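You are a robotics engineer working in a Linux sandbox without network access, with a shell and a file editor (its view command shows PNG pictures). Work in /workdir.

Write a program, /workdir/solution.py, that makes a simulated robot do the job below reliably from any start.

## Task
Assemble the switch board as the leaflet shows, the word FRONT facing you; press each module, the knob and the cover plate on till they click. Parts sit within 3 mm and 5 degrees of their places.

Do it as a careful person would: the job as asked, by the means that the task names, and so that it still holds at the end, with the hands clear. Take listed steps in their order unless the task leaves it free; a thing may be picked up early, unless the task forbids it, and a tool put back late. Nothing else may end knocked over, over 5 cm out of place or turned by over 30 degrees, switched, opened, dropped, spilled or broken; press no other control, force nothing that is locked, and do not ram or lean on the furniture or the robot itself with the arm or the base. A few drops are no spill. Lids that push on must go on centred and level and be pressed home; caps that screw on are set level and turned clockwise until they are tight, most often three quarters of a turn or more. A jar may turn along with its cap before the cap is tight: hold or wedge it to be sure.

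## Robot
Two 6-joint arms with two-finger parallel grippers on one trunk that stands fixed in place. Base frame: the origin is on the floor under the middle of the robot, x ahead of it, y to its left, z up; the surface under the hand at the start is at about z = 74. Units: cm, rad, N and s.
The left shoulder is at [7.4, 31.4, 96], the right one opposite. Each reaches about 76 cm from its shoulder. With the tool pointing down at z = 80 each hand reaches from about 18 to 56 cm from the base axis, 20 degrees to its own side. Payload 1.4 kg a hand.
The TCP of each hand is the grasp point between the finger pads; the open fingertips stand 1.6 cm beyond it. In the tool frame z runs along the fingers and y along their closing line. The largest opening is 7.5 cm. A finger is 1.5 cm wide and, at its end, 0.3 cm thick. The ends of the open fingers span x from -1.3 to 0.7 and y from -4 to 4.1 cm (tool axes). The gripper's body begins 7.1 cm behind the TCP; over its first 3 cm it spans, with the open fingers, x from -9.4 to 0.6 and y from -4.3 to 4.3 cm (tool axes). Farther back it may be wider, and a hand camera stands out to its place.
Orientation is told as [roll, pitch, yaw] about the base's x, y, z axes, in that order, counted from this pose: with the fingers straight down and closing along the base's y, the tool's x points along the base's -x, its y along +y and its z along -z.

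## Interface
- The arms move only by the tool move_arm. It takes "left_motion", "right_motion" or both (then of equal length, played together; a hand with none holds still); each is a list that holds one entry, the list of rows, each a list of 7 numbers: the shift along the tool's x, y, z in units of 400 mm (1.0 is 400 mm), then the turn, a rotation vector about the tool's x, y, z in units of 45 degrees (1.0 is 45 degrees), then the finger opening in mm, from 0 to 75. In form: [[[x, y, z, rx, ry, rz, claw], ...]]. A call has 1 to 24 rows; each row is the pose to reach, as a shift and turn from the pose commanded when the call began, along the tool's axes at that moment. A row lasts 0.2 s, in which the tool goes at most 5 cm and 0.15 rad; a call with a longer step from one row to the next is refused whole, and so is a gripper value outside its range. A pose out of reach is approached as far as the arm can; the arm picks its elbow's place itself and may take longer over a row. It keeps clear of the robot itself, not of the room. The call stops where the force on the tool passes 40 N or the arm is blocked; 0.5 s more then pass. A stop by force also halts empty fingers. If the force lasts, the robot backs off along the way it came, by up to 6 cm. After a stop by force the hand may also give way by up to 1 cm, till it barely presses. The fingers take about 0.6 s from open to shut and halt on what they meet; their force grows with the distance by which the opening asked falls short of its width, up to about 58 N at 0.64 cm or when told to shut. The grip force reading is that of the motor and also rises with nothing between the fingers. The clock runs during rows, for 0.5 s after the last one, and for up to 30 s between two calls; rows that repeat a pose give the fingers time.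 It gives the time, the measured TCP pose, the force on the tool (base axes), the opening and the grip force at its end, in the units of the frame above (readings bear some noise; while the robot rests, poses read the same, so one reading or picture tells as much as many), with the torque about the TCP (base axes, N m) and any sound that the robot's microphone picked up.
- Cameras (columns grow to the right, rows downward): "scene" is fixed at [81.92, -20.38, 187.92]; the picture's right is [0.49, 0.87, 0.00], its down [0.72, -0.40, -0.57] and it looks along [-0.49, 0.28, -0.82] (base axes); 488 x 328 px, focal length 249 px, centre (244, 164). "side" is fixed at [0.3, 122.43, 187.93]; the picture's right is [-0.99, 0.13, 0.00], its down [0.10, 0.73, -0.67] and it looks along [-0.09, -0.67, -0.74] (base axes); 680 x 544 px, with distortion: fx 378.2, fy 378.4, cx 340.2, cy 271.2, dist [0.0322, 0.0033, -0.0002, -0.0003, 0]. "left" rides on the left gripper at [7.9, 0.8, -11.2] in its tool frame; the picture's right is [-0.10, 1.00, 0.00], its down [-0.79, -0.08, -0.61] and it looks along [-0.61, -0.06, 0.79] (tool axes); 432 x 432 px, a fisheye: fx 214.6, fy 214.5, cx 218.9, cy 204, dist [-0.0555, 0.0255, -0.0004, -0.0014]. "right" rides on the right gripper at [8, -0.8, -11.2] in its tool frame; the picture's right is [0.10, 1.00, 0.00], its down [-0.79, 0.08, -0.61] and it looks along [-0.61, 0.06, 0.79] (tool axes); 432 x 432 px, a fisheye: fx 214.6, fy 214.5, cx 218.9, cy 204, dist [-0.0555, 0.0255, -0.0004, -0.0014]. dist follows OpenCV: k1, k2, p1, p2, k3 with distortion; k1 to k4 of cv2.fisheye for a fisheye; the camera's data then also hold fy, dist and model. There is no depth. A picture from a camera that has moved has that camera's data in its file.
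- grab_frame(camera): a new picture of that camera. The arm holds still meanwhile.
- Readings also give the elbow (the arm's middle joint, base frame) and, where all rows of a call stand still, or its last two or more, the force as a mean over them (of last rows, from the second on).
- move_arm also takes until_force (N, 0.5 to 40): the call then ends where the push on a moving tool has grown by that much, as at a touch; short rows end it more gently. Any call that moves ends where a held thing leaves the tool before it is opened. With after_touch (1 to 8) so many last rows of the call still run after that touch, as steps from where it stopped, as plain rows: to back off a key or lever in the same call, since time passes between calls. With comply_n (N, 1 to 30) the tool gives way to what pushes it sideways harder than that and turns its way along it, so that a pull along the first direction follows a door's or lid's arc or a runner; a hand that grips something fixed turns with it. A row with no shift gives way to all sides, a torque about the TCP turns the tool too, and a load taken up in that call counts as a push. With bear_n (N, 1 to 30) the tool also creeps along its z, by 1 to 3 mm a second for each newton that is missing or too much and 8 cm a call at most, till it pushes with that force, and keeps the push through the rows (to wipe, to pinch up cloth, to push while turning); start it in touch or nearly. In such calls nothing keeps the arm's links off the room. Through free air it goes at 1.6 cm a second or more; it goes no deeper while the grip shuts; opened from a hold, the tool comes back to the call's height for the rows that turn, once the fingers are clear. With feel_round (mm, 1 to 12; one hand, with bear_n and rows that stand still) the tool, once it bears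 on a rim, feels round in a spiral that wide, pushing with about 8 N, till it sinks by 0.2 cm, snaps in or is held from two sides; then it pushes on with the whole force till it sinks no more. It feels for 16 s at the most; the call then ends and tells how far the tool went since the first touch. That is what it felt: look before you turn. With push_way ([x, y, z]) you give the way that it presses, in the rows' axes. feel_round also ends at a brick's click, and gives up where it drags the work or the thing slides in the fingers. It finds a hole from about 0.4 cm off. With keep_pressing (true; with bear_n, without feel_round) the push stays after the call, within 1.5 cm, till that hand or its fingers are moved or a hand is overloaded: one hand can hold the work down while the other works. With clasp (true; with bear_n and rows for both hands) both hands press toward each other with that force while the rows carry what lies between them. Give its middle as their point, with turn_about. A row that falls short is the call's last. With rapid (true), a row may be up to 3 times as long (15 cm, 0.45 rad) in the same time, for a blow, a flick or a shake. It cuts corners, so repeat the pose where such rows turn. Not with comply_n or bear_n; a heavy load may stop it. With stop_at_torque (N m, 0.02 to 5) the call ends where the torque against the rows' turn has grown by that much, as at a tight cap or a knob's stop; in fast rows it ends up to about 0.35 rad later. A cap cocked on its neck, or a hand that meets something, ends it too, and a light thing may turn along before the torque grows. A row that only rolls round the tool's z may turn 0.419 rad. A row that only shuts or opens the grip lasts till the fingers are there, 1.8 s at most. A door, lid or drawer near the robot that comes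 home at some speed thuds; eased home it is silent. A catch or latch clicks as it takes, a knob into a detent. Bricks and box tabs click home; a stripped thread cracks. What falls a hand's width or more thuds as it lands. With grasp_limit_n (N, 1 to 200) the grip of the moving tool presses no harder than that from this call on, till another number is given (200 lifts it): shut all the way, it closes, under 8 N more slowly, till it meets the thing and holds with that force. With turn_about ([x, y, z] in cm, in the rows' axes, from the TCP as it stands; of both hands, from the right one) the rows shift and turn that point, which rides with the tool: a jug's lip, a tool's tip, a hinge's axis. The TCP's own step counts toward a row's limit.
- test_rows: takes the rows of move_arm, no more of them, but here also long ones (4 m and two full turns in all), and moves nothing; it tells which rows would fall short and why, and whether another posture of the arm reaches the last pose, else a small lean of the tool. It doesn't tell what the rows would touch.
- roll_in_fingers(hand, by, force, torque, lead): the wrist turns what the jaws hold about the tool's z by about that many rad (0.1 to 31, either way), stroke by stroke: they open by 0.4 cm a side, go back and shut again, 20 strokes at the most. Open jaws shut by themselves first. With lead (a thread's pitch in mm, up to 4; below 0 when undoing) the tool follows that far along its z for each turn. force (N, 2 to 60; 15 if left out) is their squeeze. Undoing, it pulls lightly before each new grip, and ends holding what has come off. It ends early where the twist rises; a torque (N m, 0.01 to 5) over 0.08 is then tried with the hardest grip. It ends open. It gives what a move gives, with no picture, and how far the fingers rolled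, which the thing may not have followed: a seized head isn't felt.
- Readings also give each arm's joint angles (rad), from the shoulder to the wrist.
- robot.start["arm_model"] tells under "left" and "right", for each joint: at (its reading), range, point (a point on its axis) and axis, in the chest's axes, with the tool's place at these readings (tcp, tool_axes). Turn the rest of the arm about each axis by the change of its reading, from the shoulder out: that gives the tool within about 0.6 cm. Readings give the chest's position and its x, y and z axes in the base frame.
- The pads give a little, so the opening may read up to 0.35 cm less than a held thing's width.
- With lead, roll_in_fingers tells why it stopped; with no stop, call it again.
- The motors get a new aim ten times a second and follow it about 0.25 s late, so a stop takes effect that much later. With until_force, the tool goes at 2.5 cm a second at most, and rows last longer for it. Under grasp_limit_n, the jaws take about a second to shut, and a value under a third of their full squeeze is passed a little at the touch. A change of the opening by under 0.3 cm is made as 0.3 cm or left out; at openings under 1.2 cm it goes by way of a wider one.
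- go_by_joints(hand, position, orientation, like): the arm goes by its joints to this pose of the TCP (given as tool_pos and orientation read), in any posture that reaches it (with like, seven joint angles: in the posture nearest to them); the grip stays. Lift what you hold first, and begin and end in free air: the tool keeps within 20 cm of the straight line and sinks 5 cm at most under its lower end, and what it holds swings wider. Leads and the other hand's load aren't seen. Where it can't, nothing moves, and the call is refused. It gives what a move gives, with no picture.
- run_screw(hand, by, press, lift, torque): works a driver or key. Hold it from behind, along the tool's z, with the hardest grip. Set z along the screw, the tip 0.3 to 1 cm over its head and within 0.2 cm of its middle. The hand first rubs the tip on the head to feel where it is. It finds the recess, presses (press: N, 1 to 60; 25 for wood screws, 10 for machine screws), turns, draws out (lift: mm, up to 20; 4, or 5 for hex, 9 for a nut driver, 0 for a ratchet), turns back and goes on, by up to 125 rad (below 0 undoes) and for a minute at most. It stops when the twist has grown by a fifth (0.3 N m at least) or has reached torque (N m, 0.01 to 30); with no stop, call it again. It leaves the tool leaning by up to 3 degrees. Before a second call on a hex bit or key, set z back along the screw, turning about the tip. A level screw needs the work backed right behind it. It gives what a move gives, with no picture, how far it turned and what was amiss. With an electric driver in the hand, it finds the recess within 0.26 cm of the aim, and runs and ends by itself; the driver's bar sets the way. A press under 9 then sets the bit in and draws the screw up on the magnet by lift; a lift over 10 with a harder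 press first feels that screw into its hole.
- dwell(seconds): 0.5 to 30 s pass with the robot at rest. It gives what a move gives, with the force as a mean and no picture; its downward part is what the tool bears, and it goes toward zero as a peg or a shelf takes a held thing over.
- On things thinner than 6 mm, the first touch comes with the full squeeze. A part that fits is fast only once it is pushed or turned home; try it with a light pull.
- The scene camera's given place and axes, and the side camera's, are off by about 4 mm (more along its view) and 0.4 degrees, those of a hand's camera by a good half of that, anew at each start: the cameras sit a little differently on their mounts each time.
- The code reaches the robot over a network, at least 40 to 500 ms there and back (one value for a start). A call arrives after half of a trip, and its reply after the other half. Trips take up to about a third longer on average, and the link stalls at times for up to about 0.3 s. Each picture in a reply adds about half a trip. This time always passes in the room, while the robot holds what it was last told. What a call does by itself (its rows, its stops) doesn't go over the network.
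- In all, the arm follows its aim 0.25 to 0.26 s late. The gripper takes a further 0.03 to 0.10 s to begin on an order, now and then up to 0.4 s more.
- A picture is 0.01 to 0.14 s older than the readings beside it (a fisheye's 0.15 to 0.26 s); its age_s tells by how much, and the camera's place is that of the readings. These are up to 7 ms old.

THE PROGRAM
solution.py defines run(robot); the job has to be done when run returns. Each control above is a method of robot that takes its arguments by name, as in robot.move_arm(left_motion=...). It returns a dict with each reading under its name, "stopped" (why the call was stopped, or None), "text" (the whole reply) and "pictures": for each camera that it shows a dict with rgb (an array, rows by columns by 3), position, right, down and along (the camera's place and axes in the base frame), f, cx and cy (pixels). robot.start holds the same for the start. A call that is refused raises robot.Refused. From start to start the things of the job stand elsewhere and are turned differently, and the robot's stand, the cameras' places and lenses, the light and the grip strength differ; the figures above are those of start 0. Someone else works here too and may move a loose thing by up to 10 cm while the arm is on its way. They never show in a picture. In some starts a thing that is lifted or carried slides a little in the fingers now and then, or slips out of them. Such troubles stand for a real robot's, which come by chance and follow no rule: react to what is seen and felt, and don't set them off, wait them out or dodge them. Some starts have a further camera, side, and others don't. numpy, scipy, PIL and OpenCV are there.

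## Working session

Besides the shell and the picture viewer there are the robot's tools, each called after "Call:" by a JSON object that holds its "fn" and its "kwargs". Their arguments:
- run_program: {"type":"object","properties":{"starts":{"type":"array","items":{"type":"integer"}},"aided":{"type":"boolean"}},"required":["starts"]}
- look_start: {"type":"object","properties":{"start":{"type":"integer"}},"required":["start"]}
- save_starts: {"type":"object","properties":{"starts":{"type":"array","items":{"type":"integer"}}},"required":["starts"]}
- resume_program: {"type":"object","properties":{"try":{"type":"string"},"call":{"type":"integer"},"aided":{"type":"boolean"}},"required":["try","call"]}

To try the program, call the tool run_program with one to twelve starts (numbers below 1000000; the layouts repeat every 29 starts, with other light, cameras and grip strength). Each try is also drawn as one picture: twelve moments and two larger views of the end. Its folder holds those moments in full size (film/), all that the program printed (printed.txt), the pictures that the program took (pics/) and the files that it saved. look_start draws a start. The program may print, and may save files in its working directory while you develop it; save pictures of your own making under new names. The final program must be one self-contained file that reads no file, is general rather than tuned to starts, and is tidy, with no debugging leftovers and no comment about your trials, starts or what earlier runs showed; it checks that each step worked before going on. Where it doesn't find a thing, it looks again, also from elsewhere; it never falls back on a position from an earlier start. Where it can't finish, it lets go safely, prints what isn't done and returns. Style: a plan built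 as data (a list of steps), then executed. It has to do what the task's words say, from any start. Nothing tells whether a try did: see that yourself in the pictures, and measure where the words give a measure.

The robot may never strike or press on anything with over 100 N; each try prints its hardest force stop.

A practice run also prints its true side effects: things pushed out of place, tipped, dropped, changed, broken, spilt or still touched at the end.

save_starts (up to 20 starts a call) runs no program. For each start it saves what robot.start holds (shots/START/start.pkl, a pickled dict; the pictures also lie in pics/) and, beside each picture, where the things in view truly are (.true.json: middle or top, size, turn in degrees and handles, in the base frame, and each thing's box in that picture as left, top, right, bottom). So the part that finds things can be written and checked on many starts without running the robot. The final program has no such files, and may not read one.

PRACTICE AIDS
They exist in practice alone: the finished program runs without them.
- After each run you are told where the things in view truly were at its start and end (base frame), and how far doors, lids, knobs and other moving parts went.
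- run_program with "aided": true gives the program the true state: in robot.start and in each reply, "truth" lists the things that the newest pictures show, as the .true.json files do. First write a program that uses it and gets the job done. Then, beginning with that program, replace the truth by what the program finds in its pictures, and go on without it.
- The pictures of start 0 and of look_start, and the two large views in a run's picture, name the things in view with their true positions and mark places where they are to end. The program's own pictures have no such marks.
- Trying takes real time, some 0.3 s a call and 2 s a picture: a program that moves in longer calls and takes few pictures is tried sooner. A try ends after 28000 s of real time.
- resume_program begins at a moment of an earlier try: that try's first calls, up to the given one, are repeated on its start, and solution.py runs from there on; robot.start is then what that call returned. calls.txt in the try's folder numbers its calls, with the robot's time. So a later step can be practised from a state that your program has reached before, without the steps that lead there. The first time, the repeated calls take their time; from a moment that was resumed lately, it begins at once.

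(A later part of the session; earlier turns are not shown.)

```bash
cd /workdir && ls && wc -l src/*.py && cat src/f0_watch.py
```

```text
dev
lg.sh
log.txt
looks.pkl
mk.sh
pics
runs
shots
solution.py
src
start0
tools.py
v
  105 src/a_geometry.py
  181 src/b_parts.py
  163 src/c0_view.py
   89 src/c1_fit.py
  233 src/c2_find.py
   62 src/d0_kinematics.py
  174 src/d1_arm.py
  163 src/e_grasp.py
  172 src/f0_watch.py
  187 src/f1_bench.py
  272 src/g_job.py
 1801 total

# ---------------------------------------------------------------- keeping track of the things

def lookout(x, y, yaw, tilt):
    """The pose of the tool that has its camera high over a point."""
    rotation = about(Z, yaw) @ about(Y, -tilt) @ FINGERS_DOWN
    return pose(rotation, (x, y, 101) - rotation @ (7.9, 0, -11.2))


LOOKOUTS = [("left", lookout(34, 22, 0, 22)), ("left", lookout(34, 6, -35, 20)), ("left", lookout(24, 8, -45, 0)),
            ("left", lookout(24, 32, 0, 0)), ("left", lookout(36, 42, -15, 20)), ("left", lookout(44, 28, -10, 35)),
            ("right", lookout(35, -28, 0, 20)), ("right", lookout(28, -10, 40, 15)), ("right", lookout(24, -32, 0, 0))]
FIRST_LOOKOUTS = LOOKOUTS[:4] + LOOKOUTS[6:8]


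class Watch:
    """The two arms, and what their cameras have shown of the things on the table."""

    def __init__(self, robot, kinds):
        self.left, self.right = Arm(robot, "left"), Arm(robot, "right")
        self.things, self.expected, self.board_shape = [], Counter([*TRAYS, *kinds]), FRAME.shape
        self.held, self.in_hand, self.seated, self.busy = None, None, None, None
        self.lost_at, self.given_up, self.empty_spots = None, [], []

    def others(self, thing):
        return [other for other in self.things if other is not thing]

    def known(self, kind):
        return [thing for thing in self.things if thing.kind is kind]

    def missing(self):
        return [kind for kind, count in self.expected.items() if len(self.known(kind)) < count]

    def models(self, search, own=None):
        """The looks of the missing things that a search is for, and of one more kind."""
        return [Thing(kind, shape=self.board_shape if kind is FRAME else None)
                for kind in search.kinds if kind is own or kind in self.missing()]

    def travel(self, arm, tool):
        if self.busy is not arm:
            self.park(self.right if arm is self.left else self.left)
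            self.busy = arm
        load = apply(self.in_hand, self.held.shape.points[::7]) if self.held else None
        travel(arm, tool, self.others(self.held), load)

    def park(self, arm):
        side = 1 if arm is self.left else -1
        travel(arm, pose(about(Z, 20 * side) @ FINGERS_DOWN, (28, 44 * side, 96)), self.things)

    def calibrate(self, arm, tray):
        """Learn how a hand truly leans from the outline of a tray below it."""
        view, search, tries = arm.view(), SEARCH_FOR[tray], []
        expected, spread = view.tool, arm.doubt(view.tool)[0]
        for pitch in (0, -0.07, 0.07):
            view.tool = start = nudged(expected, spread[4] / spread[4, 4] * pitch)
            for spot in odd_spots(view, search, [])[:2]:
                view.tool = start
                guess = guesses(view, search, [Thing(tray, slack=ANYWHERE)], [], spot)[0]
                after = fit(view, [guess], spread, (18, *WIDE_FIT))
                tries.append((*rating(view, guess, []), guess, view.tool, after))
        _, believable, guess, found, after = max(tries, key=lambda entry: entry[0], default=[None] * 5)
        if believable:
            arm.learn(expected, found, after)
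            self.things.append(Thing(tray, guess.pose))
        return believable

    def check_grip(self, arm):
        if self.held and arm.gap < EMPTY_GAP:
            lost, self.held = self.held, None
            self.things, self.lost_at = self.others(lost), arm.tool[:3, 3]
            raise Trouble(f"the {lost.kind.name} slipped out of the fingers")

    def look(self, arm, trust_grip=False):
        """Take a picture, and bring the hand's pose and the list of things up to date."""
        self.check_grip(arm)
        view = arm.view()
        if self.held:
            self.held.pose = view.tool @ self.in_hand
        shown = [thing for thing in self.things
                 if view.share_in_sight(thing) > 0.2 and not (trust_grip and thing is self.held)]
        expected, doubted = view.tool, []
        if shown:
            hidden = [thing for thing in self.things if thing not in shown]
            doubted, spread = align(view, shown, hidden, arm.doubt(expected)[0], arm.local_error is None)
            arm.learn(expected, view.tool, spread)
        if self.held in shown:
            self.in_hand = inverse(view.tool) @ self.held.pose
        elif self.held:
            self.held.pose = view.tool @ self.in_hand
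        self.revise(view, doubted)
        return view

    def revise(self, view, doubted):
        """Check on the things that are in doubt, and search the picture for those that are missing."""
        if any(kind in SQUARE_MODULES for kind in self.missing()):
            doubted += [thing for thing in self.things if thing.kind in SQUARE_MODULES and thing not in doubted]
        for thing in self.others(self.held):
            if thing.crosswise > 0:
                thing.pose, thing.crosswise = spun(thing.pose, 4)[1], -thing.crosswise
        if COVER in self.missing() and self.known(COVER_TRAY) and (cover := by_outline(view, self.things)):
            self.things.append(cover)
        for thing in doubted:
            self.identify(view, thing)
        for search in SEARCHES[1:]:
            self.discover(view, search)

    def discover(self, view, search):
        tried = []
        while len(tried) < 20 and (models := self.models(search)):
            spots = [spot for spot in odd_spots(view, search, self.things) if all(reach2d(spot, old) > 1.2 for old in tried)]
            if not spots:
                return
            tried.append(spots[0])
            if models[0].kind in PARTS and COVER_TRAY in bases_under(spots[0], self.things):
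                continue
            if view.overlooks(models[0].at(resting(models[0].kind, UPRIGHT, spots[0], TABLE))):
                thing, believable = recognise(view, models, self.things, spots[0])
                if believable and view.overlooks(thing) and self.may_be(thing):
                    self.things.append(thing)

    def may_be(self, thing):
        """Whether a newly seen thing is neither inside the frame nor where the fingers have closed on nothing."""
        return ((thing.slack is ANYHOW or keeps_clear(thing, self.known(FRAME), -0.3))
                and all(reach2d(thing.middle, spot) > 2 for spot in self.empty_spots))

    def strike_off(self, thing):
        self.things, self.lost_at = self.others(thing), thing.middle

    def identify(self, view, thing):
        """Where a thing is well in sight, find anew what it is and how it lies, or strike it off if it is gone.

        A guess that was ousted comes back only with a greater lead than it lost by."""
        others = self.others(thing)
        if thing is self.held or not view.overlooks(thing) or support(view, [thing], others)[0] < 0.2 * len(thing.shape.points):
            return
        stands = tenable(view, thing, others)
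        if stands and thing is self.seated:
            return
        rival, believable = recognise(view, self.models(SEARCH_FOR[thing.kind], thing.kind), others, thing.middle)
        if alike(rival, thing) and (believable or not stands and tenable(view, rival, others)):
            thing.pose = min(twins(rival), key=lambda twin: apart(twin, thing.pose)[1])
        elif believable:
            rival.ousted, rival.lead = thing, rating(view, rival, others)[0] / (1 + rating(view, thing, others)[0])
            needed = np.clip(thing.lead, 1.05, 2.5) if thing.ousted and alike(rival, thing.ousted) else 1.05
            by_marks = rival.kind in SQUARE_MODULES and thing.kind in SQUARE_MODULES and rival.pose[2, 2] > 0.9
            if by_marks or rival.lead > needed:
                self.things = [*others, rival]
        elif not stands:
            self.strike_off(thing)

    def survey(self, lookouts):
        for side, tool in lookouts:
            arm, tray = (self.left, MODULE_TRAY) if side == "left" else (self.right, COVER_TRAY)
            if self.held and arm is not self.busy:
                continue
            arm.opening = arm.opening if self.held else WIDE_OPEN
            self.travel(arm, tool)
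            if self.known(tray) or self.calibrate(arm, tray):
                self.look(arm)

    def find(self, kind):
        """The things of a kind; if anything has gone missing, look round, first where it was lost."""
        near = (40, 20) if self.lost_at is None else self.lost_at
        if not self.known(kind) or not self.held and self.missing() != self.given_up:
            for entry in sorted(LOOKOUTS, key=lambda entry: reach2d(entry[1][:3, 3], near)):
                if not self.known(kind) or not self.held and self.missing():
                    self.survey([entry])
            self.given_up = self.missing()
        if not self.known(kind):
            self.empty_spots = []
            raise Trouble(f"the {kind.name} is nowhere to be seen")
        return self.known(kind)
```

```bash
cd /workdir && cat src/f1_bench.py src/g_job.py
```

```text
# ---------------------------------------------------------------- handling things

def last_holds(kind, depth):
    """The holds from straight above in which a thing can be fitted."""
    hold = hold_of(kind.grips[0], 1, 0, depth)
    return [hold._replace(tool=rotation @ hold.tool) for rotation in spun(pose(), kind.symmetry)]


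class Bench(Watch):
    """Takes things up and sets them down."""

    def __init__(self, robot, kinds):
        super().__init__(robot, kinds)
        self.origin, self.opening, self.misses, self.vain_presses = None, None, [], 0

    @property
    def board(self):
        if not self.known(FRAME):
            raise Trouble("the frame is not where it was")
        return self.known(FRAME)[0]

    def clicked(self):
        """Whether the thing that sits on the board has clicked since it was picked up."""
        return self.seated is not None and self.left.clicks + self.right.clicks > 0

    def on_board(self, things):
        """Those of some things that lie loose on the board."""
        return [thing for thing in things if thing.kind in FITTED and FRAME in bases_under(thing.middle, self.things)]

    def near_edge(self, y):
        """How far out the table is free of trays, to either side of a y."""
        points = [apply(tray.pose, tray.shape.points) for tray in self.things if tray.kind in TRAYS]
        return min((x for x, side, _ in itertools.chain(*points) if abs(side - y) < 10), default=math.inf)

    def spots(self, kind):
        """Places on the table where a thing may be set down to be taken anew."""
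        ys, distance = {FRAME: ((7, 13, 1, -4), 11), COVER: ((-28, -34), 11)}.get(kind, ((30, 37, 23, 44, 50), 8.5))
        spots = [(min(self.near_edge(y) - distance, 34), y) for y in ys]
        spots += list(itertools.product((41, 48), (43, 50))) if kind in PARTS else []
        return [spot for spot in spots if not self.missing() or self.lost_at is None or reach2d(spot, self.lost_at) > 6]

    def plan(self, things, arms, levels, **ending):
        """The thing that is easiest to take and its first move, or None."""
        for margins in levels:
            routers = [Router(thing, self.others(thing), arms, margins, self.misses, **ending) for thing in things]
            for spot in (None, *self.spots(things[0].kind)):
                moves = [(router.thing, move) for router in routers if (move := router.first_move(spot))]
                if moves:
                    return max(moves, key=lambda entry: entry[1].merit)
        return None

    def make_room(self, thing, levels):
        """A part near a thing and the move that takes it out of the way, or None."""
        parts = [(thing.shape.distance(apply(inverse(thing.pose), part.middle)), part)
                 for part in self.others(thing) if part.kind in PARTS]
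        for distance, part in sorted(parts, key=lambda entry: entry[0]):
            for margins, spot in itertools.product(levels, self.spots(part.kind)[::-1]):
                if distance < 7 and reach2d(spot, thing.middle) > thing.shape.radius + 9:
                    router = Router(part, self.others(part), [self.left], margins, self.misses)
                    stations = [(station, 0) for rest in part.kind.rests for station in router.stations(rest, spot)]
                    if stations and (move := router.best_move(part.pose, stations)):
                        return part, move
        return None

    def take(self, kind, arms, **ending):
        """Move a thing on, grasp by grasp, till it rests at the goal or is held in one of the last holds."""
        if self.held:
            self.recover()
        for _ in range(8):
            things = self.on_board(self.find(kind)) or self.known(kind)
            planned = (self.plan(things, arms, MARGINS, **ending) or self.make_room(things[0], MARGINS)
                       or self.plan(things, arms, GRAZING, **ending) or self.make_room(things[0], GRAZING))
            if not planned:
                self.survey(LOOKOUTS[:2])
                raise Trouble(f"there is no way to take the {kind.name}")
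            thing, move = planned
            if self.pick(thing, move):
                if move.target is None:
                    return
                self.put(move.arm, move.target)
                if move.target is ending.get("goal"):
                    return
        raise Trouble(f"the {kind.name} could not be got hold of")

    def pick(self, thing, move):
        """Grasp a thing and lift it; tells whether that worked."""
        arm, planned, hold = move.arm, thing.pose, move.hold.tool

        def still_there():
            return thing in self.things and np.less(apart(thing.pose, planned), (1.2, 12)).all()

        arm.opening = move.opening
        self.travel(arm, shifted(planned @ hold, HOVER * Z))
        view = self.look(arm)
        if still_there():
            self.identify(view, thing)
        if not still_there():
            return False
        arm.move(shifted(thing.pose @ hold, 3.2 * Z))
        self.look(arm)
        if not still_there():
            arm.rise(HOVER)
            return False
        arm.go_on(thing.pose @ hold)
        self.look(arm)
        if apart(arm.tool, thing.pose @ hold)[0] > 0.25 and still_there():
            arm.move(thing.pose @ hold, shake=0.8)
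            self.look(arm)
        askew = difference(inverse(thing.pose @ hold) @ arm.tool, np.eye(4))
        arm.set_fingers(0)
        missed = abs(arm.gap + PAD_GIVE - move.hold.width) > 0.22 or thing not in self.things
        if missed:
            self.misses.append(arm.tool)
            if arm.gap < EMPTY_GAP and thing.kind in PARTS:
                self.strike_off(thing)
                self.empty_spots.append(thing.middle)
        elif thing.slack is RESTING:
            thing.suspect(np.abs(hold[:3, 1]) @ (X - Y) * (arm.gap + PAD_GIVE - np.mean(2 * thing.shape.bounds[1, :2])))
        if missed or thing.crosswise > 0:
            arm.set_fingers(move.opening)
            arm.rise(HOVER)
            self.look(arm)
            return False
        self.in_hand = inverse(hold @ nudged(np.eye(4), askew * (1, 0, 1, 0, 1, 0)))
        self.held, self.origin, self.opening, self.seated, thing.slack = thing, thing.pose, move.opening, None, IN_HAND
        self.left.clicks = self.right.clicks = 0
        board = bases_under(thing.middle, self.things).get(FRAME)
        arm.rise(HOVER)
        view = self.look(arm)
        if board and support(view, [board], self.others(board))[1][0] < LEAST_SUPPORT[FRAME]:
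            self.set_down(arm, self.origin)
            raise Trouble(f"the board comes up with the {thing.kind.name}")
        return True

    def release(self, arm, opening):
        self.held.pose = arm.tool @ self.in_hand
        arm.ease_off()
        arm.set_fingers(opening)
        self.held.slack, self.held = ANYHOW, None

    def put(self, arm, place):
        thing = self.held
        self.travel(arm, shifted(place, 3.5 * Z) @ inverse(self.in_hand))
        self.look(arm)
        if place is not self.origin and not keeps_clear(thing.at(place), self.others(thing), 0):
            raise Trouble(f"the place for the {thing.kind.name} is not free")
        self.set_down(arm, place)

    def set_down(self, arm, place):
        thing = self.held
        arm.move(shifted(place, -0.35 * Z) @ inverse(self.in_hand), pace=0.3)
        self.release(arm, self.opening)
        thing.pose = shifted(place, (thing.pose - place)[:3, 3] * (1, 1, 0))
        thing.slack = slack_at(thing, self.things)
        arm.rise(HOVER)
        self.look(arm)

    def mount(self, thing, place):
        """From now on a thing is a part of the board, at a place in the board's frame."""
        board, offset = self.board, place[:3, 3]
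        solids = [solid for solid in board.shape.solids
                  if not (solid.paint == SHADE and np.all((offset > solid.low)[:2] & (offset < solid.high)[:2]))]
        solids += [solid._replace(low=offset + solid.low, high=offset + solid.high)
                   for solid in thing.shape.solids if offset[2] + solid.high[2] > FRAME_TOP + 0.1]
        board.shape = self.board_shape = Shape(solids, 0.35)
        mounted = [thing, *self.on_board(self.known(thing.kind))]
        self.things, self.seated = [other for other in self.things if other not in mounted], None
        self.expected[thing.kind] -= 1
        self.misses, self.empty_spots, self.vain_presses = [], [], 0

    def recover(self):
        """After trouble: get the hand clear, and put down what it still holds, off the board if that can be."""
        arm = self.busy
        if arm:
            with contextlib.suppress(Trouble):
                self.check_grip(arm)
            arm.rise(HOVER)
            self.look(arm)
        if self.held:
            level = self.origin[:3, :3]
            places = [resting(self.held.kind, about(Z, yaw) @ level, spot, TABLE)
                      for spot in self.spots(self.held.kind) for yaw in range(0, 360, 45)]
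            places = [place for place in places if keeps_clear(self.held.at(place), self.others(self.held))]
            places.insert(len(places) if self.on_board([self.held.at(self.origin)]) else 0, self.origin)
            self.put(arm, max(places, key=lambda place: min(0.04, *(
                arm.margin(shifted(place, height * Z) @ inverse(self.in_hand)) for height in (-0.35, 3.5)))))

# ---------------------------------------------------------------- the job

Step = namedtuple("Step", "skill kind place")
Fitting = namedtuple("Fitting", "seat mend side proud top press_opening")
PRESS_FORCES = (10, 17, 22, 26, 30, 34, 38, 42, 46)
FRONT_FACING = -90
ATTEMPTS, MISFIT = 6, 0.04


def on_frame(x, y, height):
    return pose(None, (x, y, FRAME_TOP + height))


def set_frame(bench, step, tolerance=(2.0, 3.0)):
    """Bring the frame within easy reach of both hands, the word FRONT toward the robot."""
    frame = bench.find(FRAME)[0]
    goals = [pose(about(Z, FRONT_FACING), (min(bench.near_edge(y) - 8.8, 32), y, TABLE)) for y in (7, 5, 9, 3, 11)]
    goal = max(goals, key=lambda goal: (keeps_clear(frame.at(goal), bench.others(frame)), goal[0, 3] > 29))
    for _ in range(3):
        if np.less(apart(bench.find(FRAME)[0].pose, goal), tolerance).all():
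            return
        bench.take(FRAME, [bench.left, bench.right], goal=goal)
    raise Trouble("the frame won't stay in its place")


def fetch(bench, kind, arms, depth):
    """Get a thing into the first arm's hand, held from straight above."""
    holds = last_holds(kind, depth)
    bench.take(kind, arms, last_holds=holds)
    nearest = min(holds, key=lambda hold: apart(hold.tool, inverse(bench.in_hand))[1])
    spin = nearest.tool @ inverse(holds[0].tool)
    bench.in_hand, bench.origin = bench.in_hand @ spin, bench.origin @ spin


def hover(bench, arm, place):
    """Carry the held thing to a pose over the board, and make sure that the board is still there."""
    for _ in range(3):
        planned = bench.find(FRAME)[0].pose
        bench.travel(arm, planned @ place @ inverse(bench.in_hand))
        view = bench.look(arm)
        if bench.known(FRAME) and support(view, [bench.board], bench.others(bench.board))[1][0] < 0.62:
            bench.identify(view, bench.board)
        if bench.known(FRAME) and np.less(apart(bench.board.pose, planned), (1.5, 6)).all():
            return
    raise Trouble("the frame keeps moving")


def seat_module(bench, step):
    """Set one corner of a module into its slot, lead it against the walls and stand it up."""
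    arm, inward = bench.left, -np.sign(step.place[1, 3])
    corner = np.array(step.kind.shape.solids[0].high) * (1, inward, 0)

    def leaning(share, x, y, z):
        rotation = about(Y, (7 if step.kind in SQUARE_MODULES else 12) * share) @ about(X, -6 * inward * share)
        return step.place @ pose(rotation, corner + (0.075 + x, inward * (0.06 + y), BODY + z) - rotation @ corner)

    def tool(*where):
        return bench.board.pose @ leaning(*where) @ inverse(bench.in_hand)

    fetch(bench, step.kind, [arm, bench.right], 0.8)
    hover(bench, arm, leaning(1, -0.2, -0.4, 2.2))
    for push in (0.35, 0.5, 0.65):
        arm.move(tool(1, -0.2, -0.4, 0.9))
        bench.look(arm, trust_grip=True)
        arm.go_on(tool(1, -0.2, -0.4, 0.25))
        bench.look(arm, trust_grip=True)
        arm.go_on(tool(1, -0.2, -0.4, -0.4), tool(1, push, push, -0.6), tool(0, push, push, -0.9), tool(0, -0.075, -0.06, -1.3),
                  pace=0.12)
        bench.look(arm, trust_grip=True)
        if sits(bench, bench.held, step):
            return let_go(bench, arm, 5.7)
        arm.rise(2.5)
        bench.look(arm)
    bench.held.suspect(MISFIT)
    raise Trouble(f"the {step.kind.name} won't go into its slot")


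def seat_knob(bench, step):
    """Lower the knob over the regulator's shaft with a slight shake."""
    arm = bench.left

    def tool(x, y, z):
        return bench.board.pose @ shifted(step.place, (x, y, SHAFT + z)) @ inverse(bench.in_hand)

    fetch(bench, KNOB, [arm, bench.right], 0.3)
    hover(bench, arm, shifted(step.place, (SHAFT + 2) * Z))
    for x, y in ((0, 0), (0.2, 0), (-0.2, 0), (0, 0.2), (0, -0.2)):
        for _ in range(2):
            arm.move(tool(x, y, 0.4), shake=0.8)
            bench.look(arm, trust_grip=True)
        arm.move(tool(x, y, -0.8), pace=0.1, shake=0.6)
        bench.look(arm, trust_grip=True)
        if sits(bench, bench.held, step):
            return let_go(bench, arm, 4.2)
        arm.rise(1.5)
    raise Trouble("the knob won't go onto its shaft")


def seat_cover(bench, step):
    """Dip a corner of the cover past the modules, then its long side, lead it against them and let it tip home."""
    arm, corner = bench.right, np.array([-6.87, 6.22, 0])

    def tool(share, *shift):
        rotation = about(Y, -5 * share) @ about(X, -12)
        return bench.board.pose @ step.place @ pose(rotation, corner + shift - rotation @ corner) @ inverse(bench.in_hand)

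    fetch(bench, COVER, [arm], 0.35)
    hover(bench, arm, shifted(step.place, 4.5 * Z))
    for _ in range(3):
        arm.move(tool(1, -0.5, 0.4, 3.0), shake=0.8)
        for height in (2.0, 1.5):
            bench.look(arm)
            arm.move(tool(1, -0.5, 0.4, height), shake=0.8, trail=arm.trail)
        bench.look(arm)
        sag = arm.trail
        for share, x, y in ((1, -0.5, 0.4), (1, 0.25, 0.4), (0, 0.1, 0.4), (0, -0.1, -0.7)):
            arm.move(tool(share, x, y, 0.35), pace=0.15, shake=0.7, trail=sag)
        for _ in range(4):
            bench.look(arm)
            place = inverse(bench.board.pose @ step.place) @ bench.held.pose
            off, aside = apply(place, corner) - corner, apply(place, -4 * Y)[0]
            if not np.less(np.abs(off), (0.4, 0.35, 0.9)).all() or abs(aside) < 0.06:
                break
            x -= 1.3 * aside
            arm.move(tool(0, x, y, 0.35), pace=0.15, shake=0.7, trail=sag)
        if np.less(np.abs(off), (0.4, 0.35, 0.9)).all():
            let_go(bench, arm, 3.7)
            bench.seated.pose = bench.board.pose @ shifted(step.place, 0.6 * Z)
            return
        arm.rise(2.5)
    raise Trouble("the cover won't go over the modules")


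def off_place(bench, thing, step):
    """How far a thing is from its place on the board."""
    return (inverse(bench.board.pose @ step.place) @ thing.pose)[:3, 3]


def sits(bench, thing, step, play=1.0):
    """Whether a thing has sunk far enough into its place to be pressed home."""
    off = off_place(bench, thing, step)
    askew = min(apart(place, bench.board.pose @ step.place)[1] for place in spun(thing.pose, thing.kind.symmetry))
    return askew < 12 * play and np.abs(off[:2]).max() < 0.5 * play and off[2] < FITTINGS[step.kind].proud + 0.3 * (play - 1)


def let_go(bench, arm, opening):
    bench.seated = bench.held
    bench.release(arm, opening)
    arm.rise(4)


def on_place(bench, step, point, rotation=FINGERS_DOWN):
    """The pose of the tool that has the fingertips at a point near a step's place."""
    return bench.board.pose @ step.place @ pose(rotation, point) @ pose(None, -FINGERTIP * Z)


def straighten(bench, step):
    """Close the fingers round a part that leans in its place, and shake it down."""
    arm, height = bench.left, FITTINGS[step.kind].top + FITTINGS[step.kind].proud - 1.5
    arm.opening = opening = step.kind.grips[0].width + 2
    bench.travel(arm, on_place(bench, step, (height + HOVER) * Z))
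    bench.look(arm)
    arm.move(on_place(bench, step, height * Z), shake=0.5)
    arm.set_fingers(0)
    arm.move(on_place(bench, step, (height - 0.5) * Z), shake=0.8)
    arm.ease_off()
    arm.set_fingers(opening)
    arm.rise(4)


def nudge_cover(bench, step):
    """Push a cover that is caught on the modules toward the middle, from each side in turn, till it drops."""
    arm, leaning = bench.left, about(X, 12) @ about(Z, 180) @ FINGERS_DOWN
    arm.opening = 0
    for side, edge in ((Y, 9.5), (X, 10.9), (-X, 10.1), (-Y, 8.9)) * 2:
        if off_place(bench, bench.seated, step)[2] < 0.4:
            return
        above, beside, against = (on_place(bench, step, (edge + distance) * side + height * Z, leaning)
                                  for distance, height in ((1.4, 4.5), (1.4, 0), (-1.1, 0)))
        with contextlib.suppress(Trouble):
            bench.travel(arm, above)
            bench.look(arm)
            arm.move(beside, shake=0.5)
            arm.move(against, pace=0.1, shake=0.6)
            arm.move(beside)
        arm.rise(4.5)
        bench.look(arm)


def fit_on(bench, step):
    """Seat a thing on the board and press it on till it clicks; if it won't, see to it and try again."""
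    fitting = FITTINGS[step.kind]
    arm, top = getattr(bench, fitting.side), fitting.top
    if not bench.clicked():
        with contextlib.suppress(Trouble):
            bench.find(step.kind)
            if not bench.on_board(bench.things):
                set_frame(bench, step, tolerance=(5.0, 7.0))
        play = 2.6 if bench.vain_presses else 1.0
        bench.seated = next((thing for thing in bench.find(step.kind) if sits(bench, thing, step, play)), None)
        if bench.seated is None or bench.vain_presses > 1:
            bench.vain_presses = 0
            fitting.seat(bench, step)
        else:
            fitting.mend(bench, step)
            bench.travel(arm, on_place(bench, step, (top + 4) * Z))
            bench.look(arm)
    if not bench.clicked():
        arm.set_fingers(fitting.press_opening)
        arm.move(on_place(bench, step, (top + fitting.proud + 0.25) * Z), shake=0.5)
        for _ in range(2):
            arm.pops = 0
            arm.press(on_place(bench, step, top * Z), PRESS_FORCES)
            if not arm.pops:
                break
        arm.rise(4)
    if not bench.clicked():
        bench.vain_presses += 1
        bench.seated.suspect(MISFIT)
        bench.look(arm)
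        raise Trouble(f"the {step.kind.name} did not click")
    bench.mount(bench.seated, step.place)
    bench.look(arm)


FITTINGS = {**dict.fromkeys(PARTS, Fitting(seat_module, straighten, "left", BODY - 0.35, HEAD_TOP, 1.6)),
            KNOB: Fitting(seat_knob, straighten, "left", SHAFT - 0.3, KNOB_TOP, 1.0),
            COVER: Fitting(seat_cover, nudge_cover, "right", 1.5, COVER_TOP, 1.0)}


def module(kind, slot):
    column, row, _ = SLOTS[slot]
    return Step(fit_on, kind, on_frame(column * PITCH, row, -BODY))


PLAN = [
    Step(set_frame, FRAME, None),
    module(WHITE_SWITCH, 0), module(WHITE_SWITCH, 1), module(BLANK, 2), module(WHITE_SWITCH, 3),
    module(REGULATOR, 4),
    module(PILOT_LIGHT, 5), module(RED_SWITCH, 6),
    module(OUTLET, 7),
    module(WHITE_SWITCH, 8), module(BLANK, 9),
    Step(fit_on, KNOB, on_frame(2 * PITCH, BACK_ROW, HEAD_TOP - BODY + 0.1)),
    Step(fit_on, COVER, on_frame(0, 0, 0) @ pose(about(Z, 180))),
]


def carry_out(bench, step):
    """Try a step a few times; returns what went wrong last, or None."""
    for _ in range(ATTEMPTS):
        try:
            return step.skill(bench, step)
        except Trouble as trouble:
            problem = trouble
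        with contextlib.suppress(Trouble):
            bench.recover()
    return problem


def run(robot):
    bench = Bench(robot, [step.kind for step in PLAN])
    with contextlib.suppress(Trouble):
        bench.survey(FIRST_LOOKOUTS)
    for number, step in enumerate(PLAN):
        if problem := carry_out(bench, step):
            print(f"Stopped, as {problem}. Not done:", ", ".join(left.kind.name for left in PLAN[number:]))
            break
    else:
        print("The switch board is assembled.")
    with contextlib.suppress(Trouble):
        bench.park(bench.busy or bench.left)
```

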